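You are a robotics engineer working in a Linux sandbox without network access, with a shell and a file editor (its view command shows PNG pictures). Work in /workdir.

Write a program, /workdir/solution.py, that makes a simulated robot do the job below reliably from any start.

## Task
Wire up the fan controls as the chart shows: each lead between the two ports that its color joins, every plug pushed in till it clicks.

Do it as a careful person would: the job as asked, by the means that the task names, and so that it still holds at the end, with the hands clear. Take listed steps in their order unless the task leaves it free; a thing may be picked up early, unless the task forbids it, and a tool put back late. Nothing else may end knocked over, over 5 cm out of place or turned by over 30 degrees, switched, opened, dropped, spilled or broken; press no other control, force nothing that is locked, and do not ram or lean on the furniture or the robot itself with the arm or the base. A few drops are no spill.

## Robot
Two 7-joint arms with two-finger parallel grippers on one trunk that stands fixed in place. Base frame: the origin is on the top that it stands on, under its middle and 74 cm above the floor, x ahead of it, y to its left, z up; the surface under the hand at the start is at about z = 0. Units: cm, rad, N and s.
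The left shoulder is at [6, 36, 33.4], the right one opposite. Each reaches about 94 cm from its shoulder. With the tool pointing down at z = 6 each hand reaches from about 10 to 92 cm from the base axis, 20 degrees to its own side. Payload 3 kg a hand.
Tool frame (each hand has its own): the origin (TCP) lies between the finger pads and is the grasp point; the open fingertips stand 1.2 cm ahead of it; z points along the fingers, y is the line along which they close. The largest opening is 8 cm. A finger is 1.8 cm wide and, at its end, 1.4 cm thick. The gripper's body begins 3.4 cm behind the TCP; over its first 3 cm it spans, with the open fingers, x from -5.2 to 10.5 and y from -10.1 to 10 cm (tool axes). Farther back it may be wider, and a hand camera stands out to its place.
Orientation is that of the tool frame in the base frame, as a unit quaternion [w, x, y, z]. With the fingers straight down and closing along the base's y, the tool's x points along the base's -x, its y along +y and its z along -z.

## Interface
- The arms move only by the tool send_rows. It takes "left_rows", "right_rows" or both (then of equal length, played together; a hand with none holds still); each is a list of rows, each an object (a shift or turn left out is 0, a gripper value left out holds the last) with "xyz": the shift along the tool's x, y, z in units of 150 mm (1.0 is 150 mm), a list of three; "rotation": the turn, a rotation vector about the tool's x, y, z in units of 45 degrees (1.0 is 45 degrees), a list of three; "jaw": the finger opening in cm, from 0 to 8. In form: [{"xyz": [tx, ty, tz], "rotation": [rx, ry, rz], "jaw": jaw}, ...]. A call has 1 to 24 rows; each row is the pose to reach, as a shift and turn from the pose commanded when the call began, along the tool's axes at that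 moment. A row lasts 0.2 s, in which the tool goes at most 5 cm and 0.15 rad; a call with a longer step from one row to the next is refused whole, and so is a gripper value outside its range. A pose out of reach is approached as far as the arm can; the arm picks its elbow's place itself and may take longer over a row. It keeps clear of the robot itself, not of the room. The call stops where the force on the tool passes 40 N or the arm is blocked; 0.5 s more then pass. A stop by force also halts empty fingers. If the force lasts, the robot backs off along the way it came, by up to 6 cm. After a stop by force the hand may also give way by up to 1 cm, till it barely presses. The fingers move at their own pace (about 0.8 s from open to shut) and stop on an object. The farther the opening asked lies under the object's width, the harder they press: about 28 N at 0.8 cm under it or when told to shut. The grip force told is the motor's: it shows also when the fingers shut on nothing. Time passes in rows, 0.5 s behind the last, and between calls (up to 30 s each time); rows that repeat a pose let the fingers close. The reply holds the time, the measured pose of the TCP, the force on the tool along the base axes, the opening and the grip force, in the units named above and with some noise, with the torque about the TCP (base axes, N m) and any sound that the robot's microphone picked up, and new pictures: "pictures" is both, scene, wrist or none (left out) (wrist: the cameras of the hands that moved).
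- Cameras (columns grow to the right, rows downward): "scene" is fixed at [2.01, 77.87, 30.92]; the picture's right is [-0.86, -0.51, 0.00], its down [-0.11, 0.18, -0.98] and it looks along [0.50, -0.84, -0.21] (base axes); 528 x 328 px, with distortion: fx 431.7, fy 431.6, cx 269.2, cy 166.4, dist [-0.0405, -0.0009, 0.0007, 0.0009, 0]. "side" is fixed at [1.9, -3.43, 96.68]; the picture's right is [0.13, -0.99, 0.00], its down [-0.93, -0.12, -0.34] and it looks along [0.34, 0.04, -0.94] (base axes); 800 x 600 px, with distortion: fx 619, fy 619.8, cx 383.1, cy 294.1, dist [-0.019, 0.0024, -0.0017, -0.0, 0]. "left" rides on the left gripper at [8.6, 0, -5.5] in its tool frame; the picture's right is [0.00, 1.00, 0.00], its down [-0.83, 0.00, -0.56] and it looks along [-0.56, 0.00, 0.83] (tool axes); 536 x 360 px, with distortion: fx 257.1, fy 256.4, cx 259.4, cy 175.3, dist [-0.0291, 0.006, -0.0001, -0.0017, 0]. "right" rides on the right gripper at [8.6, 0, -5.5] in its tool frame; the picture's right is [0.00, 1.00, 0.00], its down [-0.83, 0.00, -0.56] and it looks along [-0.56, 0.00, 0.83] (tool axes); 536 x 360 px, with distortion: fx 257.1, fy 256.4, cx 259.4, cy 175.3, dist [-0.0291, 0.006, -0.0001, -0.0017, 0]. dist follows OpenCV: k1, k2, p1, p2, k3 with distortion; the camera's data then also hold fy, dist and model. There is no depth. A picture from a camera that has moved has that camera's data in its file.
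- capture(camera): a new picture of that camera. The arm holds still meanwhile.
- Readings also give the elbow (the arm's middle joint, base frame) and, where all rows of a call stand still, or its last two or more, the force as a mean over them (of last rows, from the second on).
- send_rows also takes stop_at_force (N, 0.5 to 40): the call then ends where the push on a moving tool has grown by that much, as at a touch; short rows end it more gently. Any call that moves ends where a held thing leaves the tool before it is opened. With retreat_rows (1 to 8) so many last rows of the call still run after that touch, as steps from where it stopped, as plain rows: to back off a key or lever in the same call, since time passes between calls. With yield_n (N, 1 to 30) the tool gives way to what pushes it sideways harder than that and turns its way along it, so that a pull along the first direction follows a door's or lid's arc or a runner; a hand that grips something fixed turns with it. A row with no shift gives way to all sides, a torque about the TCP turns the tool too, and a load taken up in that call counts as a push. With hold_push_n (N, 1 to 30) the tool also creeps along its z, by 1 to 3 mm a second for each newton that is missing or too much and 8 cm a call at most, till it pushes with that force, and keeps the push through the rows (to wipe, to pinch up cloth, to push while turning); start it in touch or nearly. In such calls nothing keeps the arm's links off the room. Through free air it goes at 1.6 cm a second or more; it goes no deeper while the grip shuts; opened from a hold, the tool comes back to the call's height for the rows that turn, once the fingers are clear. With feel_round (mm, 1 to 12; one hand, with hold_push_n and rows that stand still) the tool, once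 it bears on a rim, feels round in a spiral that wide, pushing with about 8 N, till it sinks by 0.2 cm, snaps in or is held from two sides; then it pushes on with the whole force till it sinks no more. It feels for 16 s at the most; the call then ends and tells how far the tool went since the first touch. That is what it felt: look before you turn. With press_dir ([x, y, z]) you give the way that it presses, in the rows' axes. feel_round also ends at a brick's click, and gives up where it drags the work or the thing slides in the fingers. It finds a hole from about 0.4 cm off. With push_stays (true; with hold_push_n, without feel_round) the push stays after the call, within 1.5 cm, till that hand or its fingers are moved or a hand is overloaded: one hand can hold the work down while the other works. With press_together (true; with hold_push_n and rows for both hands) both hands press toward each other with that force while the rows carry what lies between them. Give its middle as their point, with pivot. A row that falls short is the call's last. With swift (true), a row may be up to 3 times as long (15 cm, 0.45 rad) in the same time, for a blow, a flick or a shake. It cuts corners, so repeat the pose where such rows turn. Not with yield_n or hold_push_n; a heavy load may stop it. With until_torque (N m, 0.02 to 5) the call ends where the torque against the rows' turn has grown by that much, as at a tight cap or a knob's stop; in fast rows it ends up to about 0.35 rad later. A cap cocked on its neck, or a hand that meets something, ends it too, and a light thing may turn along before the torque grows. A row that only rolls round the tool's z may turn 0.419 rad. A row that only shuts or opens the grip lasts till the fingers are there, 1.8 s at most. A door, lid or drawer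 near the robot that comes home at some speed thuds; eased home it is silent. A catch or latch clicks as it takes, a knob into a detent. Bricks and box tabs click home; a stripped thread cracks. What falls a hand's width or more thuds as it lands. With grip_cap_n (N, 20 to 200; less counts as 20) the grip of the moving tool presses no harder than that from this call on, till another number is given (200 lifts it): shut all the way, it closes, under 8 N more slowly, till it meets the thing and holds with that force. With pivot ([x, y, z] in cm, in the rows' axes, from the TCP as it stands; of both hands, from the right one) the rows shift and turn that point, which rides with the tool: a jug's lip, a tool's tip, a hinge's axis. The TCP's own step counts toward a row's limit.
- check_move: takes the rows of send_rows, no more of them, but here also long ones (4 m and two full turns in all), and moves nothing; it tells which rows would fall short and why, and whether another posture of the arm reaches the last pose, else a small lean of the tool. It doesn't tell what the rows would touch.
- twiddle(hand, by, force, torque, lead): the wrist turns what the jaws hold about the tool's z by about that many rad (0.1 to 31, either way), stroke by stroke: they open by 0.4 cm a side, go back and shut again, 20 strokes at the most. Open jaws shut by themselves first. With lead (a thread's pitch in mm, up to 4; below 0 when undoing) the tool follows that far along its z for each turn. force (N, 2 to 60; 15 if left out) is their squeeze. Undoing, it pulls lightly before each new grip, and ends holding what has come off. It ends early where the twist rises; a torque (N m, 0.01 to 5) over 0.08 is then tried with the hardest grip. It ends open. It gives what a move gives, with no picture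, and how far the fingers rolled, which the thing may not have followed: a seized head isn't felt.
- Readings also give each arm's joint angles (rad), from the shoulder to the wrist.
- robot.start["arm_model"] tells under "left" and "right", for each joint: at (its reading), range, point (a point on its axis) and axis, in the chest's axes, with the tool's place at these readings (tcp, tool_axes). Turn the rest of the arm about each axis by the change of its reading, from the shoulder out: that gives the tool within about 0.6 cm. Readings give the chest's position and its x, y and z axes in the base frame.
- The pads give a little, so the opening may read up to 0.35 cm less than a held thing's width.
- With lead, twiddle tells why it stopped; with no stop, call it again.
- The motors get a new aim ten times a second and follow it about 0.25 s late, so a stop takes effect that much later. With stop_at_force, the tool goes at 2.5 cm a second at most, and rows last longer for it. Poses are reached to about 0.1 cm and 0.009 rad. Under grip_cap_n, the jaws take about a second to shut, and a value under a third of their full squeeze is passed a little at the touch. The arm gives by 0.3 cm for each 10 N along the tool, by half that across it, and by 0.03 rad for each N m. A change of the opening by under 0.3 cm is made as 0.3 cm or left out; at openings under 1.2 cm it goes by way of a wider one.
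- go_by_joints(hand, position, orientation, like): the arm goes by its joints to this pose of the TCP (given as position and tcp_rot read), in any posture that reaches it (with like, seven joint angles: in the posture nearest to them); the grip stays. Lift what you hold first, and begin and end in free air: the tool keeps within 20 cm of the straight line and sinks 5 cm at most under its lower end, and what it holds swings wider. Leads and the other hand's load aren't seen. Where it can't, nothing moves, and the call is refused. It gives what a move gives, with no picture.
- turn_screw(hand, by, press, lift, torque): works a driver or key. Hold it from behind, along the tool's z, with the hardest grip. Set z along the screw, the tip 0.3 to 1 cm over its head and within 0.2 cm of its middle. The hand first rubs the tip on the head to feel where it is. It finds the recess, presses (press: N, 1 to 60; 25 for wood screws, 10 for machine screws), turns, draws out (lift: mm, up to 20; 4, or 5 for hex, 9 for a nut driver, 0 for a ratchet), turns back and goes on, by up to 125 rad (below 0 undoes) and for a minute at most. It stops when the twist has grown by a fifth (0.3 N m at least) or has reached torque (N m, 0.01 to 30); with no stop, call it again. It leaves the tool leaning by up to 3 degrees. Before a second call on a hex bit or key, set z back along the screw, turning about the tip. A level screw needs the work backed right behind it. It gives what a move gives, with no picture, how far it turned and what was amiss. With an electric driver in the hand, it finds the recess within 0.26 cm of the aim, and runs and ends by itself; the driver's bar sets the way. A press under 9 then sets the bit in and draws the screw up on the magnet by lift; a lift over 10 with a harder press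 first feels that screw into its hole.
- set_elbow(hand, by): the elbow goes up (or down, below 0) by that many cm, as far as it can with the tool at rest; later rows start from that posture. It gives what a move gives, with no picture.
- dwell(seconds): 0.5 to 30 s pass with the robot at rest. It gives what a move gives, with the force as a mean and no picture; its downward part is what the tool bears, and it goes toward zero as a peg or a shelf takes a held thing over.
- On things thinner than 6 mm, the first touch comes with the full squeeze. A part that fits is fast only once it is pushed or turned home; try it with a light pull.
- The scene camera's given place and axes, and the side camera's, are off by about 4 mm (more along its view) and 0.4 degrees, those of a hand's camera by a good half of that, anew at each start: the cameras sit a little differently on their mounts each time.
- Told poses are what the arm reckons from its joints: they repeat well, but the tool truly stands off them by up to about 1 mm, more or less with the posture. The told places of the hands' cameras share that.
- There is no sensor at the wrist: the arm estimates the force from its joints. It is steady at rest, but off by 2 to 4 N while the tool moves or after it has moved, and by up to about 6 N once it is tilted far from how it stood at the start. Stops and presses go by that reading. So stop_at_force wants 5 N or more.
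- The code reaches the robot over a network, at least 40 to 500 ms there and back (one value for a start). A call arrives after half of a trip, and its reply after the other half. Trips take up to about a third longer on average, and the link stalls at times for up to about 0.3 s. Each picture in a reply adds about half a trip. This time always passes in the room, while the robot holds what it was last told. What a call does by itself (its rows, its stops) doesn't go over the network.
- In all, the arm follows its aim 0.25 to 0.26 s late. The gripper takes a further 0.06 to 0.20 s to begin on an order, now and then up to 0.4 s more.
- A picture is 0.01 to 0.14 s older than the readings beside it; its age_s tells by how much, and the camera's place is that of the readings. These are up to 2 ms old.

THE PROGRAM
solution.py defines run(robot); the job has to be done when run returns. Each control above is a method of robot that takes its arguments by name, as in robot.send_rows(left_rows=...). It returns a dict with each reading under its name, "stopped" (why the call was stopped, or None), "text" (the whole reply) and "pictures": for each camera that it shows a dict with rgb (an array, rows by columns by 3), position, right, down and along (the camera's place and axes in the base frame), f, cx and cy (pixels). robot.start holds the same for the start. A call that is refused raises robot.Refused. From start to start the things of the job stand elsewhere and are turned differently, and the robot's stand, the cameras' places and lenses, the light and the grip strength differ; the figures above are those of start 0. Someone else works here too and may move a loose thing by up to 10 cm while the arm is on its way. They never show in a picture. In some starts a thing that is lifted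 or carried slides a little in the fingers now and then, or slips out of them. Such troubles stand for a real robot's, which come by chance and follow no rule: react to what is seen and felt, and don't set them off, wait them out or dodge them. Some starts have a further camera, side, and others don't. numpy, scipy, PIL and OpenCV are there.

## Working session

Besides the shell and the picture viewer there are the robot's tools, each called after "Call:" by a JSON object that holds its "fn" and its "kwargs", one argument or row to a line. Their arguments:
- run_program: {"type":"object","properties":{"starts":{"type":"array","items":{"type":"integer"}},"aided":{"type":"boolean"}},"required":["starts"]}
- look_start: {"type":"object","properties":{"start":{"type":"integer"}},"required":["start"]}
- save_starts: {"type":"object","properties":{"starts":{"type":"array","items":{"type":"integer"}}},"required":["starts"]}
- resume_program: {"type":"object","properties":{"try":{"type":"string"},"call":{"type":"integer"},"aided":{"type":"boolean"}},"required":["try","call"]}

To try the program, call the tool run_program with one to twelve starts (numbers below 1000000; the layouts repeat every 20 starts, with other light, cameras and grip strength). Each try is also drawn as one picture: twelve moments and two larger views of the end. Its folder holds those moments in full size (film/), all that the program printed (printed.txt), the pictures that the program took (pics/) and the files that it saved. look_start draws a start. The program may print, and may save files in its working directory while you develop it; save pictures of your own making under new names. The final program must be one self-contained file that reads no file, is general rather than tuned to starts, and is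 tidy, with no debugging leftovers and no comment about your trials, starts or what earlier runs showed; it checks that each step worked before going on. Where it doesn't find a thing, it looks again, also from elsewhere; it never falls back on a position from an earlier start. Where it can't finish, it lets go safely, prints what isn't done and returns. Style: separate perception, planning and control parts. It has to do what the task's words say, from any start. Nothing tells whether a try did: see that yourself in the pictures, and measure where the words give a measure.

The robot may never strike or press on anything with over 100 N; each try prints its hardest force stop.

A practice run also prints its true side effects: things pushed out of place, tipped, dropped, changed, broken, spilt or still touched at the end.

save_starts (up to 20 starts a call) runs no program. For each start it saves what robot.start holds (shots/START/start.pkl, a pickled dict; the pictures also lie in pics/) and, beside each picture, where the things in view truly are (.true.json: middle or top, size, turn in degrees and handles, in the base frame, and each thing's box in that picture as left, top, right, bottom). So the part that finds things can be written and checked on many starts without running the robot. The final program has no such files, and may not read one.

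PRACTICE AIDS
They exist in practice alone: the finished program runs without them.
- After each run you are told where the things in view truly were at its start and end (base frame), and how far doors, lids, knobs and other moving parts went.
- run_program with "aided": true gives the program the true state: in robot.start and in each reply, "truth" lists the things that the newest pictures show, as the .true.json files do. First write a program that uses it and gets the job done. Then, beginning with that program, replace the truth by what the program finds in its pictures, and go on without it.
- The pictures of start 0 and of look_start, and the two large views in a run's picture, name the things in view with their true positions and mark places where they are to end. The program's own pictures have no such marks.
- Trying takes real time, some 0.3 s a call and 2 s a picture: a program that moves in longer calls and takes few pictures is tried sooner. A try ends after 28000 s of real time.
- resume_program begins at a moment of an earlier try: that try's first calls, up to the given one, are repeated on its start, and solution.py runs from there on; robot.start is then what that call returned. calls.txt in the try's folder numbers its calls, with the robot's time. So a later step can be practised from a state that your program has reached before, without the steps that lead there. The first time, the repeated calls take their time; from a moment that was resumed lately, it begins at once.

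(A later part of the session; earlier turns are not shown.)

```bash
cd /workdir && cat src/30_control.py
```

```text
# ----------------------------------------------------------------------------
# Control
# ----------------------------------------------------------------------------

GUARD = 12                      # the push at which a careful move stops
# Where to try for a hole, along the fingers and across them.
SEARCH = ((0, 0), (0.18, 0), (-0.18, 0), (0, 0.18), (0, -0.18), (0.38, 0), (-0.38, 0))


class Setback(Exception):
    """A step didn't work; the job goes on from a fresh look."""


class Arm:
    """One arm, with its gripper and its camera."""

    def __init__(self, job, hand):
        self.job, self.hand, self.side = job, hand, SIDES[hand]
        self.chain = Chain(job.readings, hand)
        self.mount = self.tint = None

    def read(self, name):
        return np.array(self.job.readings[f"{self.hand}_{name}"], float)

    @property
    def axes(self):
        return Rotation.from_quat(np.roll(self.read("tcp_rot"), -1)).as_matrix()

    @property
    def pose(self):
        axes = self.axes
        yaw = yaw_for(self.side, bearing(axes[:, 1]) - np.pi / 2)
        return np.array([*self.read("position"), yaw, np.arctan2(axes[2, 0], -axes[2, 2])])

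    @property
    def mover(self):
        return Mover(self.chain, self.read("joint angles"), self.pose)

    def send(self, rows, **options):
        self.job.note(self.job.robot.send_rows(**{f"{self.hand}_rows": rows}, **options))
        return self.job.readings["stopped"]

    def rows_to(self, poses):
        position, axes = self.read("position"), self.axes
        return [{"xyz": list((pose[:3] - position) @ axes / 15),
                 "rotation": list(Rotation.from_matrix(axes.T @ attitude(pose)).as_rotvec() / rad(45))}
                for pose in poses]

    def follow(self, poses, opening=None, step=4.0, turn=0.11, **options):
        """Go through the poses in free air."""
        path = fill_in([self.pose, *poses], step, turn)[1:]
        for first in range(0, len(path), 22):
            part = path[first:first + 22]
            rows = self.rows_to(part)
            if opening is not None:
                rows[0]["jaw"] = opening
            stopped = self.send(rows, **options)
            error = self.pose - part[-1]
            if stopped or np.linalg.norm(error[:3]) > 0.6 or np.abs(wrap(error[3:])).max() > 0.04:
                raise Setback(f"the {self.hand} arm was held up: {stopped or 'it fell short'}")

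    def creep(self, poses, step=2.0, force=GUARD):
        """Go slowly through the poses, and stop at a touch."""
        self.follow(poses, step=step, turn=0.08, stop_at_force=force)

    def feel(self, pose, step=0.4):
        """Go slowly to the pose, or till the hand touches something twice."""
        for _ in range(2):
            with suppress(Setback):
                return self.creep([pose], step, 8)

    def nudge(self, shift, count=2):
        """Shift the commanded pose, whatever the hand bears on."""
        return self.send([{"xyz": list(shift @ self.axes / 15)}] * count)

    def bear_down(self, force, reach):
        """Go down in small steps till the hand presses with that force."""
        free, lowest = self.read("force")[2], self.pose[2] - reach
        while self.read("force")[2] - free < force:
            if self.nudge(-0.25 * Z) or self.pose[2] < lowest:
                raise Setback("the hand finds nothing to press on")

    def haul(self, poses, room, force):
        """Pull through the poses in short steps, as far as there is room and with that force at most."""
        free, path = self.read("force"), fill_in([self.pose, *poses], step=1.0)
        for pose, shift in zip(path[1:], np.diff(path[:, :3], axis=0)):
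            if not self.mover.after(room, [pose], 0):
                return
            stopped = self.send([{"xyz": list(part * shift @ self.axes / 15)} for part in (0.5, 1)])
            if stopped or np.linalg.norm(self.read("force") - free) > force:
                self.nudge(-shift)
                raise Setback("the lead is stuck")

    @property
    def holds_plug(self):
        return 1.0 < self.read("width") < 1.4

    def in_hand(self, plug):
        """The plug in the tool's frame, once the fingers have shut on it."""
        return Plug(plug.colour, (plug.centre - self.read("position")) @ self.axes * (1, 0, 1),
                    unit(plug.axis @ self.axes * (1, 0, 1)))

    def set_jaw(self, opening):
        self.send([{"jaw": opening}])
        return float(self.read("width"))

    def look(self):
        picture = self.job.robot.capture(camera=self.hand)["pictures"][self.hand]
        view = View(picture, self.read("position"), self.axes, float(self.read("width")), self.tint)
        if self.mount is not None:
            view.remount(self.mount)
        return view


class Job:
    def __init__(self, robot):
        self.robot, self.readings = robot, robot.start
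        self.arms = {hand: Arm(self, hand) for hand in SIDES}
        self.arm = self.arms["left"]
        self.cameras = [np.append(picture["position"], 9) for name, picture
                        in robot.start["pictures"].items() if name not in SIDES]
        self.scene = None
        self.sounds = ""

    def note(self, reply):
        self.readings = reply
        self.sounds += str(reply.get("heard") or "")

    def other(self, arm):
        return next(each for each in self.arms.values() if each is not arm)

    def room(self, arm=None, parked=False):
        """What this arm must keep clear of, the other one being where it is or parked."""
        other = self.other(arm or self.arm)
        joints = other.chain.rest if parked else other.read("joint angles")
        tcp, tool, _, _ = other.chain.forward(joints)
        hand = [np.append(tcp + tool @ point, 7) for point in ((0, -6, -5), (0, 6, -5), (6, 0, -6), (0, 0, -22))]
        balls = [*self.cameras, *other.chain.balls(joints), *hand]
        scene = self.scene
        return Room(balls, scene.ports, scene.chart, scene.filled) if scene else Room(balls)

    def travel(self, goal, opening=None):
        width = opening if opening is not None else float(self.arm.read("width"))
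        path, _ = self.arm.mover.route(self.room(), goal, width)
        if path is None:
            raise Setback(f"the {self.arm.hand} arm finds no free way")
        self.arm.follow(path, opening)

    def park(self, arm):
        """Take the arm out of the other's way, into the same posture each time."""
        ups = [np.array([*arm.pose[:2], max(arm.pose[2], height), *arm.pose[3:]]) for height in (36, 30)]
        path, _ = arm.mover.first(self.room(arm), [[up] for up in ups], 8)
        with suppress(Setback):
            arm.follow(path or ups[-1:], 8)
        goal = park_pose(arm.side)
        self.note(self.robot.go_by_joints(
            hand=arm.hand, position=list(goal[:3]), like=list(arm.chain.rest),
            orientation=list(np.roll(Rotation.from_matrix(attitude(goal)).as_quat(), 1))))

    def use(self, hand):
        if self.arm.hand != hand:
            self.park(self.arm)
            self.arm = self.arms[hand]

    def views_from(self, poses, opening=8):
        views = []
        for pose in sorted(poses, key=lambda pose: pose[1], reverse=self.arm.pose[1] > 0):
            if self.arm.mover.route(self.room(), pose)[0]:
                self.travel(pose, opening)
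                views.append(self.arm.look())
        return views

    def get_ready(self):
        """Find the ports and the chart, read the chart and get to know both cameras."""
        for arm in self.arms.values():
            self.park(arm)
        views = self.views_from(survey_poses(self.arm.side))
        ports, chart = find_ports(views), find_chart(views)
        if ports is None or chart is None:
            views += self.views_from(search_poses(self.arm.side))
            ports, chart = find_ports(views), find_chart(views)
        if ports is None or chart is None:
            raise Setback("the ports or the chart can't be found")
        self.scene = Scene(ports, (), chart)
        self.learn_camera(views)
        self.scene.wiring = self.read_wiring()
        self.use("right")
        self.learn_camera(self.views_from(survey_poses(self.arm.side)))

    def learn_camera(self, views):
        arm, scene = self.arm, self.scene
        arm.tint = np.median([view.table_tint for view in views], axis=0)
        views = views + self.views_from(calibration_poses(arm.side, scene.ports))
        arm.mount, scene.ports = calibrate(views, scene.ports)

    def read_wiring(self):
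        chart = self.scene.chart
        for back, aside, height, lean in ((9, 0, 38, 0), (14, 3, 38, -8), (6, -3, 42, 5), (18, 0, 34, -18)):
            place = chart.foot + (-back, aside, height)
            for view in self.views_from([pose_with(CAMERA, place, 0, rad(lean))]):
                wiring = read_chart(view, find_chart([view], chart) or chart)
                if wiring:
                    return wiring
        raise Setback("the chart can't be read")

    def survey(self, thorough=False):
        """Look at the whole work: the chart, the seated plugs and the loose ones."""
        scene, side = self.scene, self.arm.side
        self.park(self.arm)
        views = self.views_from(survey_poses(side) + (search_poses(side) if thorough else []))
        scene.chart = find_chart(views, scene.chart) or find_chart(views) or scene.chart
        for view in views:
            view.hide(scene.chart.corners())
        scene.filled = {port for port in scene.filled
                        if not shows_empty(views, scene.wiring[port], scene.ports[port])}
        scene.views, scene.plugs = views, []
        for colour in COLOURS:
            wanted = len(set(scene.ports_of(colour)) - scene.filled)
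            if wanted:
                scene.plugs += find_plugs(views, colour, scene.ports[list(scene.filled)])[:wanted]

    def take(self, plug):
        """Look at the plug from close by and grip it. Returns how it is held."""
        arm, room = self.arm, self.room()
        look, _ = plan_taking(arm.mover, room, plug)
        if look is None:
            raise Setback("the plug is out of reach")
        self.travel(look, GRIP_OPENING)
        views = [arm.look()]
        plug = self.refind(views + self.scene.views, plug)
        above = shifted(grip_pose(arm.side, plug), 3.5 * Z)
        if not arm.mover.after(room, [above]):
            raise Setback("there is no room over the plug")
        arm.creep([above])
        plug = self.refind([arm.look()] + views, plug)
        grip = grip_pose(arm.side, plug)
        if room.hand_room(grip, GRIP_OPENING)[0] < -0.35:
            raise Setback("there is no room round the plug")
        self.come_down(grip)
        return self.grip(plug)

    def refind(self, views, plug):
        """The plug as the first of the views, a fresh one, and the others show it."""
        found = refit(views, plug)
        if fit_plug(views[:1], found, rounds=(0.0,)).match < 0.55:
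            raise Setback("the plug is no longer where it was")
        return settled(found)

    def come_down(self, pose):
        self.arm.creep([shifted(pose, 2.2 * Z)])
        self.arm.feel(pose)
        if self.arm.pose[2] > pose[2] + 0.5:
            raise Setback("the fingers came down on something")

    def grip(self, plug):
        width = self.arm.set_jaw(0)
        if not self.arm.holds_plug:
            raise Setback(f"the fingers shut at {width:.2f} cm, which is not the plug")
        return self.arm.in_hand(plug)

    def unplug(self, move):
        """Grip a seated plug and pull it out. Returns how it is held."""
        arm = self.arm
        path, _ = plan_unplugging(arm.mover, self.room().without(move.port), move)
        if path is None:
            raise Setback("the seated plug is out of reach")
        self.travel(path[0], 2.6)
        arm.creep(path[1:], step=1.0)
        hold = self.grip(move.plug)
        free = arm.read("force")[2]
        while arm.pose[2] < path[-1][2] + PIN + 0.4:
            if arm.nudge(0.2 * Z) or free - arm.read("force")[2] > 33 or not arm.holds_plug:
                arm.nudge(0.018 * (arm.read("force")[2] - free) * Z)
                raise Setback("the plug doesn't come out")
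        self.scene.filled.discard(move.port)
        return hold

    def connect(self, move):
        """Take the plug, carry it to its port and push it home; if that fails, lay it down."""
        arm = self.arm
        hold = self.unplug(move) if move.kind == "reseat" else self.take(move.plug)
        other_end = move.other_end if move.mate is None else move.mate
        try:
            path, seat = plan_carrying(arm.mover, self.room(), hold, move)
            if path is None:
                raise Setback("the plug can't be brought to its port as it is held")
            for pose in path:
                arm.creep([pose])
                if pose[2] >= HANG_HEIGHT:
                    other_end = move.other_end
            hold = self.look_at_hold(hold, move.port)
            self.push_home(hold, move.port, seat[3])
        except Setback:
            if arm.holds_plug and arm.pose[2] > 2.5:
                self.lay_down(hold, other_end)
            raise
        self.scene.filled.add(move.port)

    def look_at_hold(self, hold, port):
        """See how the plug now sits in the fingers, and where just the port's hole is."""
        arm, ports = self.arm, self.scene.ports
        views = [arm.look()]
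        hole = find_hole(views[0], ports[port])
        if hole is not None:
            ports[port] = hole
        arm.creep([shifted(arm.pose, 2.2 * heading(arm.pose[3]) + 0.7 * Z)])
        hold = find_held(views + [arm.look()], hold)
        if not arm.holds_plug:
            raise Setback("the plug has slipped out")
        return hold

    def push_home(self, hold, port, yaw):
        arm = self.arm
        seat = settle_seat(arm.mover, self.room(), hold, port, yaw)
        if seat is None:
            raise Setback("the plug has turned too far in the fingers")
        ahead, left = heading(seat[3]), heading(seat[3] + np.pi / 2)
        self.sounds = ""
        arm.creep([shifted(seat, 5 * Z)])
        for along, aside in SEARCH:
            arm.creep([hover_poses(shifted(seat, along * ahead + aside * left))[1]], step=0.5)
            if self.press(seat[2]):
                return
            arm.follow([shifted(arm.pose, 0.6 * Z)])
        raise Setback("the plug didn't click")

    def press(self, home):
        """Push down in small steps till the click, then ease off. False if there is none."""
        arm = self.arm
        free, touch, push = arm.read("force")[2], None, 0.0
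        while "snap" not in self.sounds:
            stopped = arm.nudge(-0.15 * Z)
            height, push = arm.pose[2] - home, arm.read("force")[2] - free
            beside = touch is not None and push > 9 and height > max(touch - 0.06, 0.4)
            if stopped or beside or push > 33 or height < -0.7:
                break
            if touch is None and push > 2.5:
                touch = height
        clicked = "snap" in self.sounds
        if clicked:
            arm.nudge(-0.12 * Z)
        arm.nudge(0.018 * max(arm.read("force")[2] - free, 0) * Z)
        return clicked

    def lay_down(self, hold, other_end):
        path = plan_laying_down(self.scene, self.arm.mover, self.room(), hold, other_end)
        if path:
            with suppress(Setback):
                self.arm.creep(path[:-1])
                self.arm.feel(path[-1])

    def sweep(self, move):
        """Push a plug aside with the shut fingertips, or grip it and drag it there."""
        arm = self.arm
        stroke = stroke_for(arm.side, move.stroke)
        self.travel(shifted(stroke[0], 8 * Z), move.opening)
        shift = (self.refind([arm.look()] + self.scene.views, move.plug).centre - move.plug.centre) * (1, 1, 0)
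        start = shifted(stroke[0], shift)
        if self.room().hand_room(start, move.opening)[0] < -0.35:
            raise Setback("there is no room round the plug")
        self.come_down(start)
        if move.kind == "push":
            arm.feel(shifted(stroke[1], shift + (arm.pose[2] - start[2]) * Z), step=0.5)
            arm.creep([shifted(arm.pose, 0.5 * unit(stroke[0][:3] - stroke[1][:3]) + 0.3 * Z)])
        elif arm.set_jaw(0) > 0.9:
            with suppress(Setback):
                arm.creep(stroke[1:-1], force=8)
            arm.feel(np.array([*arm.pose[:2], stroke[-1][2], *arm.pose[3:]]))
            arm.set_jaw(min(float(arm.read("width")) + 1.2, 8))

    def free(self, move):
        """Pinch a lead and slide it out of the chart's fold; the other hand steadies the chart."""
        arm, helper, room = self.arm, self.other(self.arm), self.room()
        stroke = stroke_for(arm.side, move.stroke)
        self.travel(shifted(stroke[0], 8 * Z), move.opening)
        self.come_down(stroke[0])
        if not 0.08 < arm.set_jaw(0) < 0.9:
            raise Setback("the fingers missed the lead")
        path = plan_steadying(helper.mover, self.room(helper), self.scene.chart)
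        if path is None:
            raise Setback("the chart's top edge is out of reach")
        try:
            helper.follow(path[:-1], 0)
            helper.creep(path[-1:])
            helper.bear_down(25, 2.8)
            arm.haul([*stroke[1:], shifted(stroke[-1], move.onward)], room, 33)
        finally:
            helper.nudge(1.5 * Z)
            helper.follow([shifted(helper.pose, 5 * Z)])
            self.park(helper)
            arm.set_jaw(2.4)

    def let_go(self):
        """Open the fingers if they hold something and draw the hand clear; back up where it snags."""
        arm, room = self.arm, self.room()
        if 0.2 < arm.read("width") < 1.9:
            arm.set_jaw(2.4)
        start, opening = arm.pose, float(arm.read("width"))
        if start[2] > 20:
            return
        paths = (retreat_paths(start) if start[4] > rad(45) else []) + rising_paths(start)
        paths = [path for path in paths if arm.mover.after(room, path, opening)] or paths[-1:]
        for path in paths[::max(len(paths) // 4, 1)]:
            try:
                return arm.creep(path)
            except Setback:
                arm.feel(path[0], step=1.0)
        arm.creep(paths[0], force=30)

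    def next_move(self):
        arms = {self.arm.hand: (self.arm.mover, self.room())}
        for hand, arm in self.arms.items():
            arms.setdefault(hand, (arm.mover, self.room(arm, parked=True)))
        return choose_move(self.scene, arms)

    def step(self, idle):
        """Look at the work and make one move. False if there is none to make."""
        scene = self.scene
        self.survey(thorough=idle)
        if not idle and len(scene.filled) + len(scene.plugs) < len(PORT_NAMES):
            self.survey(thorough=True)
        if self.done:
            return True
        move = self.next_move()
        if move is None:
            self.use("left" if self.arm.hand == "right" else "right")
            return False
        self.use(move.hand)
        scene.tried.append((move.kind, move.plug.colour, move.plug.centre))
        try:
            {"free": self.free, "push": self.sweep, "drag": self.sweep}.get(move.kind, self.connect)(move)
        finally:
            self.let_go()
        return True

    @property
    def done(self):
        return self.scene is not None and len(self.scene.filled) == len(PORT_NAMES)

    def work(self):
        self.get_ready()
        idle = 0
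        for _ in range(30):
            checking = self.done
            try:
                idle = 0 if self.step(idle > 0) else idle + 1
            except (Setback, self.robot.Refused) as setback:
                print(f"Trying again: {setback}")
            if idle > 2 or (checking and self.done):
                return


def run(robot):
    job = Job(robot)
    try:
        job.work()
    except (Setback, robot.Refused) as problem:
        print(f"Stopped: {problem}")
    try:
        job.let_go()
        job.park(job.arm)
    except (Setback, robot.Refused) as problem:
        print(f"The arm isn't parked: {problem}")
    filled = job.scene.filled if job.scene else set()
    missing = [name for port, name in enumerate(PORT_NAMES) if port not in filled]
    print("Not plugged in: " + ", ".join(missing) if missing else "All five leads are plugged in.")
```

```bash
cd /workdir && cat src/10_perception.py
```

```text
# ----------------------------------------------------------------------------
# Perception
# ----------------------------------------------------------------------------

# Log colour ratios (red to green, blue to yellow) with the table's taken as zero:
# for each colour, the background nearest to it and the colour itself.
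NEUTRAL = np.array([-0.08, 0.27])
HUES = {"red": ((0, 0), (1.0, -0.4)), "green": ((0, 0), (-0.92, 0.07)),
        "yellow": ((0, 0), (0.06, -1.1)), "blue": (NEUTRAL, (-0.55, 1.19))}
PAD_CORNER = np.array([0.75, 3.67, 1.2])    # an open finger pad's inner corner, in the tool's frame


class View:
    """One picture of a hand camera, freed of distortion."""

    def __init__(self, picture, tool_position, tool_axes, opening, table_tint=None):
        self.origin = np.array(picture["position"], float)
        self.axes = np.column_stack([picture["right"], picture["down"], picture["along"]])
        self.focal = picture["f"]
        self.lens = np.array([[picture["f"], 0, picture["cx"]],
                              [0, picture.get("fy", picture["f"]), picture["cy"]], [0, 0, 1]])
        rgb = cv2.undistort(np.asarray(picture["rgb"], np.float32), self.lens,
                            np.array(picture.get("dist", np.zeros(5)), float))
        self.shape = rgb.shape[:2]
        self.soft = cv2.GaussianBlur(np.sqrt(np.maximum(rgb, 0)), (0, 0), 0.7)
        self.value = rgb.max(axis=2) + 4
        logs = np.log(cv2.GaussianBlur(rgb, (0, 0), 0.6) + 4)
        self.tint = np.dstack([logs[..., 0] - logs[..., 1], logs[..., 2] - logs[..., :2].mean(2)])
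        self.tool_position, self.tool_axes = tool_position, tool_axes
        self.clear = self._beside_fingers(opening)
        self.table_tint = self._table_tint() if table_tint is None else table_tint
        self.tint -= self.table_tint
        self._shares = {}

    def remount(self, mount):
        """Correct the told place of the camera by a shift and a turn along its own axes."""
        self.origin = self.origin + self.axes @ mount[:3]
        self.axes = self.axes @ Rotation.from_rotvec(mount[3:]).as_matrix()

    def in_tool_frame(self):
        view = copy(self)
        view.origin = (self.origin - self.tool_position) @ self.tool_axes
        view.axes = self.tool_axes.T @ self.axes
        view._shares = {}
        return view

    def with_fingers(self):
        view = copy(self)
        view.clear = np.ones(self.shape, bool)
        return view

    def _beside_fingers(self, opening):
        fingers = np.zeros(self.shape, bool)
        for side in (-1, 1):
            tip = grid((-1.0, 1.0), side * (opening / 2 + np.array([-0.3, 1.6])), (-0.8, 1.45))
            root = grid((-1.3, 1.3), side * (opening / 2 + np.array([0.2, 3.2])), (-4.2,))
            for part in (tip, np.vstack([tip[::2], root])):
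                fingers |= self.outline(self.tool_position + part @ self.tool_axes.T, 3)
        return ~fingers

    def _table_tint(self):
        tints = self.sample(self.tint, grid(np.arange(31, 50), np.arange(-20, 36), (0,)))
        return np.nanmedian(tints, axis=0)

    def depth(self, points):
        return (points - self.origin) @ self.axes[:, 2]

    def pixels(self, points):
        local = (points - self.origin) @ self.axes @ self.lens.T
        return local[..., :2] / np.maximum(local[..., 2:], 0.05)

    def ray(self, pixel):
        return unit(self.axes @ np.linalg.solve(self.lens, [pixel[0], pixel[1], 1]))

    def at_height(self, pixel, height):
        ray = self.ray(pixel)
        return self.origin + np.multiply.outer((height - self.origin[2]) / min(ray[2], -0.05), ray)

    def outline(self, points, grow=0):
        """The pixels that the points' convex hull covers."""
        mask = np.zeros(self.shape, np.uint8)
        hull = cv2.convexHull(np.clip(self.pixels(points), -2e4, 2e4).round().astype(np.int32))
        cv2.fillConvexPoly(mask, hull, 1)
        return cv2.dilate(mask, np.ones((2 * grow + 1,) * 2, np.uint8)) > 0

    def sample(self, image, points):
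        """The image's values where the points show; NaN where they don't."""
        pixels = self.pixels(points).astype(np.float32).reshape(-1, 2)
        rows = -(-len(pixels) // 1000)
        where = np.resize(pixels, (rows * 1000, 2)).reshape(rows, 1000, 2)
        known = np.where(self.clear.reshape(self.shape + (1,) * (image.ndim - 2)), image, np.nan)
        values = cv2.remap(known.astype(np.float32), where, None, cv2.INTER_LINEAR,
                           borderValue=(np.nan,) * 4)
        values = values.reshape((-1,) + image.shape[2:])[:len(pixels)]
        return values.reshape(points.shape[:-1] + image.shape[2:])

    def hide(self, points, grow=2):
        self.clear = self.clear & ~self.outline(points, grow)

    def share(self, colour):
        """For each pixel, how much of it has that colour, from 0 to 1."""
        if colour not in self._shares:
            self._shares[colour] = self._black() if colour == "black" else self._hue(colour)
        return self._shares[colour]

    def _hue(self, colour):
        ground, hue = np.array(HUES[colour], np.float32)
        offset, way = self.tint - ground, unit(hue - ground)
        along, aside = offset @ way, np.abs(offset @ [-way[1], way[0]])
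        amount = np.clip((along / np.linalg.norm(hue - ground) - 0.16) / 0.44, 0, 1)
        return (amount * np.clip((0.12 + 0.75 * along - aside) / 0.15, 0, 1)).astype(np.float32)

    def _black(self):
        size = int(2.8 * self.focal / max(self.origin[2] - 2, 8)) | 1
        kernel = cv2.getStructuringElement(cv2.MORPH_ELLIPSE, (size, size))
        ground = cv2.morphologyEx(cv2.GaussianBlur(self.value, (0, 0), 1), cv2.MORPH_CLOSE, kernel)
        return self.darkness(ground)

    def darkness(self, ground):
        grey = np.clip((0.55 - np.linalg.norm(self.tint - NEUTRAL, axis=2)) / 0.2, 0, 1)
        return (np.clip((0.85 - self.value / ground) / 0.4, 0, 1) * grey).astype(np.float32)


def mean_known(values, axis=0, fill=0.0):
    known = np.isfinite(values)
    count = known.sum(axis=axis)
    return np.where(count > 0, np.where(known, values, 0).sum(axis=axis) / np.maximum(count, 1), fill)


def ring_score(view, points):
    """How well a gold ring round a dark hole shows at each of the points."""
    def circle(image, radius):
        offsets = np.array([radius * heading(a) for a in np.arange(12) * np.pi / 6])
        return view.sample(image, points[..., None, :] + offsets)

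    gold = np.clip(-view.tint[..., 1], -0.25, 0.6)
    light = np.log(view.value)
    ring = np.sort(circle(gold, 0.58) - circle(gold, 1.12), axis=-1)[..., :9].mean(axis=-1)
    hole = np.median(circle(light, 0.58), axis=-1) - circle(light, 0.12).mean(axis=-1)
    return np.clip(ring / 0.6, 0, 1) * np.clip(0.3 + hole, 0, 1.3)


def find_ring(views, near, reach=1.0):
    """The middle of the port's ring near that point, and how well it shows."""
    for step in (reach / 5, reach / 20):
        offsets = np.arange(-5, 6) * step
        points = near + grid(offsets, offsets, (0,))
        scores = mean_known(np.array([ring_score(view, points) for view in views]))
        weights = np.maximum(scores - 0.85 * scores.max(), 0) + 1e-9
        near = weights @ points / weights.sum()
    return near, scores.max()


def find_hole(view, near):
    """The middle of a port's hole, seen between the fingers from close by; None if it is hidden."""
    view = view.with_fingers()
    ring, score = find_ring([view], near, 0.6)
    offsets = grid(*[np.arange(-0.5, 0.51, 0.04)] * 2, (0,))
    offsets = offsets[np.linalg.norm(offsets, axis=1) < 0.5]
    for _ in range(2):
        light = view.sample(view.value, ring + offsets)
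        hole, rim = np.percentile(light, (10, 75))
        dark = np.clip((rim - light) / (rim - hole + 1e-6) - 0.3, 0, 0.5) + 1e-9
        ring = ring + dark @ offsets / dark.sum()
    return ring if score > 0.4 and np.linalg.norm(ring - near) < 0.6 else None


def shows_empty(views, colour, port):
    """Whether the port's ring and hole show, and no plug of that colour over them."""
    points = port + np.outer((1.3, 2.0, 2.6), Z)
    return (all(mean_known(view.sample(view.share(colour), points)) < 0.35 for view in views)
            and any(find_ring([view], port, 0.4)[1] > 0.55 for view in views))


def find_ports(views):
    """The ten ports in the chart's order, or None."""
    step = 0.25
    xs, ys = np.arange(14, 52, step), np.arange(-44, 44, step)
    points = np.dstack([*np.meshgrid(xs, ys, indexing="ij"), np.full((len(xs), len(ys)), PORT_TOP)])
    scores = np.nan_to_num([ring_score(view, points) for view in views]).max(axis=0)
    peaks = (scores == ndimage.maximum_filter(scores, 9)) & (scores > 0.3)
    rings = points[peaks][np.argsort(-scores[peaks])[:24]]
    if len(rings) < 7:
        return None

    def near_line(first, second):
        return np.abs(np.cross(rings - first, unit(second - first))[:, 2]) < 0.7

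    in_row = max((near_line(a, b) for a, b in product(rings, rings) if a[1] > b[1] + 10),
                 key=np.sum, default=None)
    if in_row is None or in_row.all() or in_row.sum() < 6:
        return None
    slope, offset = np.polyfit(rings[in_row, 1], rings[in_row, 0], 1)
    ys = ys[::-1]
    line = np.column_stack([offset + slope * ys, ys, np.full(len(ys), PORT_TOP)])
    rows = np.round((line[:, 0] - xs[0]) / step).astype(int).clip(0, len(xs) - 1)
    along = ndimage.maximum_filter(scores, (5, 1))[rows, np.arange(len(ys))[::-1]]
    places = arrange_row(ndimage.gaussian_filter1d(along, 1), step)
    ports = np.vstack([line[places], rings[~in_row][0]])
    found = [find_ring(views, port) for port in ports]
    for first, last, _ in BOXES:
        shifts = [found[i][0] - ports[i] for i in range(first, last + 1) if found[i][1] > 0.2]
        if 2 * len(shifts) <= last - first:
            return None
        ports[first:last + 1] += np.median(shifts, axis=0)
    return ports


def arrange_row(scores, step):
    """The places along the row that suit the boxes' pattern of ports best."""
    best = {place: (score, [place]) for place, score in enumerate(scores)}
    for port in range(1, 9):
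        new_box = any(port == first for first, _, _ in BOXES)
        gaps = range(int(6 / step), int(14 / step)) if new_box else [round(PORT_PITCH / step)]
        reached = {}
        for (place, (total, path)), gap in product(best.items(), gaps):
            there = place + gap
            if there < len(scores) and total + scores[there] > reached.get(there, (-1,))[0]:
                reached[there] = (total + scores[there], path + [there])
        best = reached
    return max(best.values())[1]


def pad_corners(views):
    """Where the tips of the open finger pads show: they alone are dark in every picture."""
    light = np.max([view.value / np.median(view.value) for view in views], axis=0)
    corners = []
    for side in (-1, 1):
        left, top = (views[0].in_tool_frame().pixels(PAD_CORNER * (1, side, 1))
                     + (20 * side - 40, -30)).astype(int)
        patch = cv2.resize(light[top:top + 75, left:left + 80], None, fx=4, fy=4)
        labels, _ = ndimage.label(patch < np.percentile(patch, (8, 75)).mean())
        rows, columns = np.nonzero(labels == np.bincount(labels[labels > 0]).argmax())
        inner = columns.min() if side > 0 else columns.max() + 1
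        corners.append((left + inner / 4 - 0.5, top + rows.min() / 4 - 0.5))
    return np.array(corners)


def calibrate(views, ports):
    """How the camera truly sits on its mount, and the ports.

    The pictures show the ports' rings from several sides, and the open fingers.
    """
    own, corners = views[0].in_tool_frame(), pad_corners(views)
    sights = []
    for view, (index, port) in product(views, enumerate(ports)):
        ring, score = find_ring([view], port, 1.2)
        if score > 0.45:
            sights.append((view, index, view.pixels(ring)))
    box_of = [box for box, (first, last, _) in enumerate(BOXES) for _ in range(first, last + 1)]

    def shifted(values):
        return ports + np.pad(values[6:].reshape(-1, 2), ((0, 0), (0, 1)))

    def misfit(values):
        turn, places = Rotation.from_rotvec(values[3:6]).as_matrix(), shifted(values)
        errors = [values[:3] / 0.2, values[3:6] / rad(0.3), values[6:]]
        errors += [(places - ports)[i + 1, :2] / 0.1 - (places - ports)[i, :2] / 0.1
                   for i in range(len(ports) - 1) if box_of[i] == box_of[i + 1]]
        marks = [(view, places[index], pixel, 0.07) for view, index, pixel in sights]
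        marks += [(own, PAD_CORNER * (1, side, 1), pixel, 0.02) for side, pixel in zip((-1, 1), corners)]
        for view, point, pixel, slack in marks:
            local = ((point - view.origin) @ view.axes - values[:3]) @ turn @ view.lens.T
            errors.append((local[:2] / local[2] - pixel) / np.hypot(0.4, slack * view.focal / local[2]))
        return np.concatenate(errors)

    values = least_squares(misfit, np.zeros(6 + 2 * len(ports)), loss="soft_l1", x_scale="jac").x
    return values[:6], shifted(values)


def find_chart(views, near=None):
    """Where the chart stands, from the outline of its pale board; None if it doesn't show."""
    edge, rise = np.linspace(-20, 20, 17), np.linspace(1, 15, 8)
    inside = np.vstack([grid(edge, (0.35,)), grid((-20.65, 20.65), rise), grid(edge[::2], (3.5, 22))])
    sides = grid((-21.35, 21.35), rise)
    before = grid((-0.35, -1.2), edge, (-0.25,))
    pales = [np.clip(1.6 - np.linalg.norm(view.tint - NEUTRAL * 0.9, axis=2) / 0.15, 0, 1)
             for view in views]
    origin = Chart(np.zeros(3), 0.0)
    marks = np.vstack([origin.face(*inside.T), origin.face(*sides.T), before])
    signs = np.where(np.arange(len(marks)) < len(inside), 1, -1)

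    def best_of(guesses, blur):
        turns = Rotation.from_rotvec(np.outer(guesses[:, 2], Z)).as_matrix()
        points = marks @ turns.transpose(0, 2, 1) + (guesses * [1, 1, 0] + 0.25 * Z)[:, None]
        seen = mean_known(np.array([view.sample(cv2.GaussianBlur(pale, (0, 0), blur), points)
                                    for view, pale in zip(views, pales)]), fill=0.5)
        scores = ((2 * seen - 1) * signs).mean(axis=1)
        return guesses[scores.argmax()], scores.max()

    if near is None:
        guess, _ = best_of(grid(np.arange(41, 60, 1.2), np.arange(-20, 28, 1.5),
                                rad(np.arange(-18, 19, 3))), 4)
    else:
        guess = np.array([*near.foot[:2], near.yaw])
    for scale, blur in ((1, 2), (0.35, 1), (0.12, 1)):
        steps = np.arange(-3, 4) * scale
        guess, score = best_of(guess + grid(0.5 * steps, 0.7 * steps, rad(steps)), blur)
    return Chart(np.array([guess[0], guess[1], 0.25]), guess[2]) if score > 0.45 else None


def read_chart(view, chart):
    """The colour of the line that ends at each port, or None.

    A scan across the board that cuts nine lines gives the row's ports from left to
    right. The line that has only one end in the row leads to the lamp.
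    """
    step = 0.1
    lefts = np.arange(CHART_HALF_WIDTH - 0.5, 0.5 - CHART_HALF_WIDTH, -step)
    readings = []
    for up in np.arange(5, CHART_LENGTH - 5, 0.25):
        points = chart.face(lefts[:, None], up + np.linspace(-0.7, 0.7, 5))
        shares = np.array([view.sample(view.share(colour), points).min(axis=1) for colour in COLOURS])
        if np.isnan(shares).any():
            continue
        runs = ndimage.find_objects(ndimage.label(shares.max(axis=0) > 0.5)[0])
        row = [COLOURS[shares[:, run].sum(axis=1).argmax()] for run, in runs
               if (run.stop - run.start) * step > 0.35]
        single = [colour for colour in COLOURS if row.count(colour) == 1]
        if len(row) == 9 and len(single) == 1 and max(map(row.count, COLOURS)) == 2:
            readings.append(tuple(row + single))
    return max(readings, key=readings.count) if len(readings) >= 3 else None


RIM = np.array([(np.cos(a), np.sin(a)) for a in np.arange(16) * np.pi / 8])
# A plug's parts, each as two rims (place along the axis, radius): body, boot, cable.
PLUG_PARTS = (((PLUG_HALF, PLUG_RADIUS), (-PLUG_HALF, PLUG_RADIUS)),
              ((-PLUG_HALF, 0.38), (-PLUG_HALF - BOOT, 0.27)),
              ((-PLUG_HALF, CABLE_RADIUS), (-PLUG_HALF - BOOT - 2, CABLE_RADIUS)))


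def silhouette(view, centre, axis, pixels, parts=PLUG_PARTS):
    """How far, in pixels, each of these pixels lies outside a plug's outline."""
    rim = RIM @ across(axis)
    outside = np.full(len(pixels), np.inf)
    for part in parts:
        points = np.vstack([centre + along * axis + radius * rim for along, radius in part])
        corners = view.pixels(points)
        hull = corners[cv2.convexHull(corners.astype(np.float32), returnPoints=False)[:, 0]]
        edges = np.roll(hull, -1, axis=0) - hull
        normals = edges[:, ::-1] * [1, -1] / (np.linalg.norm(edges, axis=1)[:, None] + 1e-9)
        outside = np.minimum(outside, (pixels @ normals.T - (hull * normals).sum(axis=1)).max(axis=1))
    return outside


def fit_plug(views, guess, trust=(0.02, 0.02, 0.3, 0.05, 0.6), rounds=(0.3, 0.0)):
    """The plug near the guess whose outline suits the pictures best.

    trust weighs a shift along x, y and z and the two turns against the pictures.
    """
    plug = guess
    for blur in rounds:
        patches = [patch for view in views if (patch := plug_patch(view, plug, blur))]
        if not patches:
            return Plug(guess.colour, guess.centre, guess.axis)
        tilts = np.array(across(guess.axis))

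        def pose(change):
            return guess.centre + change[:3], unit(guess.axis + change[3:] @ tilts)

        def covers(change):
            return np.concatenate([np.clip(0.5 - silhouette(view, *pose(change), pixels) / soft, 0, 1)
                                   for view, pixels, _, soft, _ in patches])

        seen = np.concatenate([patch[2] for patch in patches])
        weight = np.concatenate([np.full(len(patch[2]), patch[4]) for patch in patches])
        start = np.concatenate([plug.centre - guess.centre, tilts @ plug.axis / (plug.axis @ guess.axis)])
        change = least_squares(
            lambda change: np.concatenate([weight * (covers(change - 1) - seen), trust * (change - 1)]),
            start + 1, diff_step=5e-3, max_nfev=10, xtol=2e-3, ftol=1e-3).x - 1
        cover = covers(change)
        plug = Plug(guess.colour, *pose(change))
        plug.match = weight**2 @ np.minimum(cover, seen) / (weight**2 @ np.maximum(cover, seen) + 0.05)
    return plug


def plug_patch(view, plug, blur):
    """The pixels round a plug: view, places, colour shares, edge width and weight."""
    if view.depth(plug.centre) < 4:
        return None
    scale = view.focal / view.depth(plug.centre)
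    reach = PLUG_HALF + BOOT + 0.3 + blur
    rim = RIM @ across(plug.axis) * (PLUG_RADIUS + 0.4 + blur)
    near = view.outline(plug.centre + np.vstack([rim + reach * plug.axis, rim - reach * plug.axis]))
    stride = max(1, round(scale / 12))
    rows, columns = np.nonzero((near & view.clear)[::stride, ::stride])
    rows, columns = rows * stride, columns * stride
    if len(rows) * stride**2 < 2 * scale**2:
        return None
    share = view.share(plug.colour)
    if blur:
        share = cv2.GaussianBlur(share, (0, 0), 0.6 * blur * scale)
    return (view, np.column_stack([columns, rows]).astype(float), share[rows, columns],
            2.0 + 1.8 * blur * scale, stride / scale)


def thick_blobs(view, colour):
    """The patches of that colour that are as thick as a plug: middle and long way, in pixels."""
    thickness = cv2.distanceTransform((view.share(colour) > 0.5).astype(np.uint8), cv2.DIST_L2, 5)
    scale = view.focal / view.origin[2]
    labels, _ = ndimage.label((thickness > 0.43 * scale) & view.clear, np.ones((3, 3)))
    for label, box in enumerate(ndimage.find_objects(labels), 1):
        pixels = (np.argwhere(labels[box] == label) + [box[0].start, box[1].start])[:, ::-1]
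        if 0.15 * scale**2 < len(pixels) < 5 * scale**2:
            middle = pixels.mean(axis=0)
            yield middle, np.linalg.svd(pixels - middle, full_matrices=False)[2][0]


def find_plugs(views, colour, filled=()):
    """The plugs of that colour, the clearest first, but for those in the filled ports."""
    def is_loose(plug):
        return all(np.linalg.norm((plug.centre - port)[:2]) > 2.4 for port in filled)

    heights = np.arange(PLUG_RADIUS, 14, 0.25)
    blurred = [cv2.GaussianBlur(view.share(colour), (0, 0), 0.3 * view.focal / view.origin[2])
               for view in views]
    guesses = []
    for view in views:
        for middle, way in thick_blobs(view, colour):
            line = view.at_height(middle, heights)
            support = np.array([other.sample(share, line) for other, share in zip(views, blurred)])
            scores = (np.nan_to_num(support, nan=0.6) - 0.6).sum(axis=0) - 0.015 * heights
            best = scores.argmax()
            axis = unit(view.at_height(middle + way, heights[best]) - line[best])
            guesses.append((scores[best], Plug(colour, line[best], axis)))
    guesses = [(score, guess) for score, guess in guesses if score > 0.1 and is_loose(guess)]
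    plugs, tried = [], []
    for score, guess in sorted(guesses, key=lambda entry: -entry[0])[:10]:
        if any(np.linalg.norm(guess.centre - point) < 1.3 for point in tried):
            continue
        axes = [guess.axis, -guess.axis] + [-Z] * int(guess.centre[2] > 1.6)
        plug = max((fit_plug(views, Plug(colour, guess.centre, axis)) for axis in axes),
                   key=lambda plug: plug.match)
        new = all(np.linalg.norm(plug.centre - point) > 1.1 for point in tried)
        if plug.match > 0.58 and new and is_loose(plug):
            plugs.append(plug)
            tried.append(plug.centre)
    return sorted(plugs, key=lambda plug: -plug.match)


def settled(plug):
    """The plug resting on the table, flat or on its pin, if the pictures allow that."""
    dips = rad(np.arange(0, 41))
    heights = PLUG_RADIUS * np.cos(dips) + PLUG_HALF * np.sin(dips)
    misfits = (((dips - np.arcsin(-plug.axis[2])) / rad(5))**2
               + (np.maximum(plug.centre[2] - heights, -0.15) / 0.15)**2 - 1.5 * (dips == 0))
    best = misfits.argmin()
    if misfits[best] > 4 and plug.centre[2] > heights[best]:
        return plug
    axis = np.cos(dips[best]) * unit(plug.axis * (1, 1, 0)) - np.sin(dips[best]) * Z
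    return Plug(plug.colour, np.append(plug.centre[:2], heights[best]), axis, plug.match)


def refit(views, plug):
    """The plug as these views show it, beginning with the first: where it was thought, or flat."""
    guesses = [plug]
    if abs(plug.axis[2]) > 0.1 or abs(plug.centre[2] - PLUG_RADIUS) > 0.25:
        below = views[0].at_height(views[0].pixels(plug.centre), PLUG_RADIUS)
        guesses.append(Plug(plug.colour, below, unit(plug.axis * (1, 1, 0) + 1e-6 * X)))
    return max((fit_plug(views, guess) for guess in guesses), key=lambda fit: fit.match)


def find_held(views, guess):
    """The plug between the fingers, in the tool's frame, from the edges of its two rims.

    The views differ in their background, so only the plug's edges show in all of them.
    """
    views = [view.in_tool_frame().with_fingers() for view in views]
    front, flank = np.linspace(-65, 65, 13), np.linspace(70, 140, 8)
    angles = rad(np.concatenate([front, -flank, np.linspace(-55, 55, 9), flank]))[:, None]
    in_front = np.arange(len(angles))[:, None] < len(front)
    along, radius = np.where(in_front, 1.25, -PLUG_HALF), np.where(in_front, 0.55, 0.62)
    weights = np.where(in_front, 0.4 / len(front), 0.6 / (len(angles) - len(front)))[:, 0]
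    ways = np.array([guess.axis, Y, np.cross(Y, guess.axis)])

    def best_of(changes):
        slants = guess.slant + changes[:, 3]
        axes = np.column_stack([-np.sin(slants), 0 * slants, np.cos(slants)])
        centres = guess.centre + changes[:, :3] @ ways + 0.5 * (axes - guess.axis)
        outward = np.cos(angles) * np.cross(axes, Y)[:, None] + np.sin(angles) * Y
        rims = centres[:, None] + along * axes[:, None] + radius * outward
        steps = np.nan_to_num([np.linalg.norm(view.sample(view.soft, rims + 0.045 * outward)
                                              - view.sample(view.soft, rims - 0.045 * outward), axis=-1)
                               for view in views])
        matches = (steps / (steps + 1)).prod(axis=0) ** (1 / len(views)) @ weights
        beyond = (rims + 0.15 * outward)[:, 3:len(front) - 3]
        spill = np.min([view.sample(view.share(guess.colour), beyond) for view in views], axis=0)
        doubts = (0.02 * np.linalg.norm(changes / (0.3, 0.1, 0.15, rad(6)), axis=1)
                  + 0.15 * mean_known(spill, axis=1) + (slants < rad(60)))
        best = (matches - doubts).argmax()
        return changes[best], Plug(guess.colour, centres[best], axes[best], matches[best])

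    change, _ = best_of(grid((-0.4, 0, 0.4), (-0.04, 0.04), np.arange(-0.8, 0.81, 0.04),
                             rad(np.arange(-20, 41, 1.2))))
    fine = np.arange(-3, 4)
    return best_of(change + grid(0.1 * fine, 0.025 * fine, 0.02 * fine, rad(0.5 * fine)))[1]


def uncovered_length(views, plug, mate):
    """How far a lead shows from this plug before another one lies across it."""
    step, corner = 0.1, np.minimum(plug.centre, mate.centre)[:2] - 10
    far = np.maximum(plug.centre, mate.centre)[:2] + 10
    xs, ys = (np.arange(low, high, step) for low, high in zip(corner, far))
    points = np.dstack([*np.meshgrid(xs, ys, indexing="ij"), np.full((len(xs), len(ys)), 0.35)])
    shares = np.array([view.sample(np.maximum(view.share(plug.colour), 0.5 * view.share("black"))
                                   if plug.colour == "blue" else view.share(plug.colour), points) for view in views])
    ranges = np.array([np.linalg.norm(points - view.origin, axis=-1) for view in views])
    weights = np.isfinite(shares) * np.exp(-ranges / 1.5) + 1e-40
    labels, _ = ndimage.label(np.average(np.nan_to_num(shares), 0, weights) > 0.2, np.ones((3, 3)))
    piece = labels == labels[tuple(((plug.centre[:2] - corner) / step).astype(int))]
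    return np.linalg.norm(points[piece] - plug.centre, axis=-1).max()


def trace_lead(views, colour, starts, way):
    """Where a lead on the table crosses the lines that run that way from the starts."""
    lines = starts[:, None] + CABLE_RADIUS * Z + np.outer(np.arange(0.5, 9, 0.1), way)
    shares = mean_known(np.array([view.sample(view.share(colour), lines) for view in views]))
    return lines[np.arange(len(lines)), shares.argmax(axis=1)][shares.max(axis=1) > 0.35]


def cable_cover(views, points, colours=COLOURS):
    """For each point, how surely a lead of one of these colours lies there."""
    covers = []
    for colour in colours:
        shares = np.array([view.sample(view.share(colour), points) for view in views])
        least = np.nan_to_num(shares, nan=1.0).min(axis=0)
        covers.append(np.where(np.isfinite(shares).any(axis=0), least, 0))
    return np.max(covers, axis=0)
```

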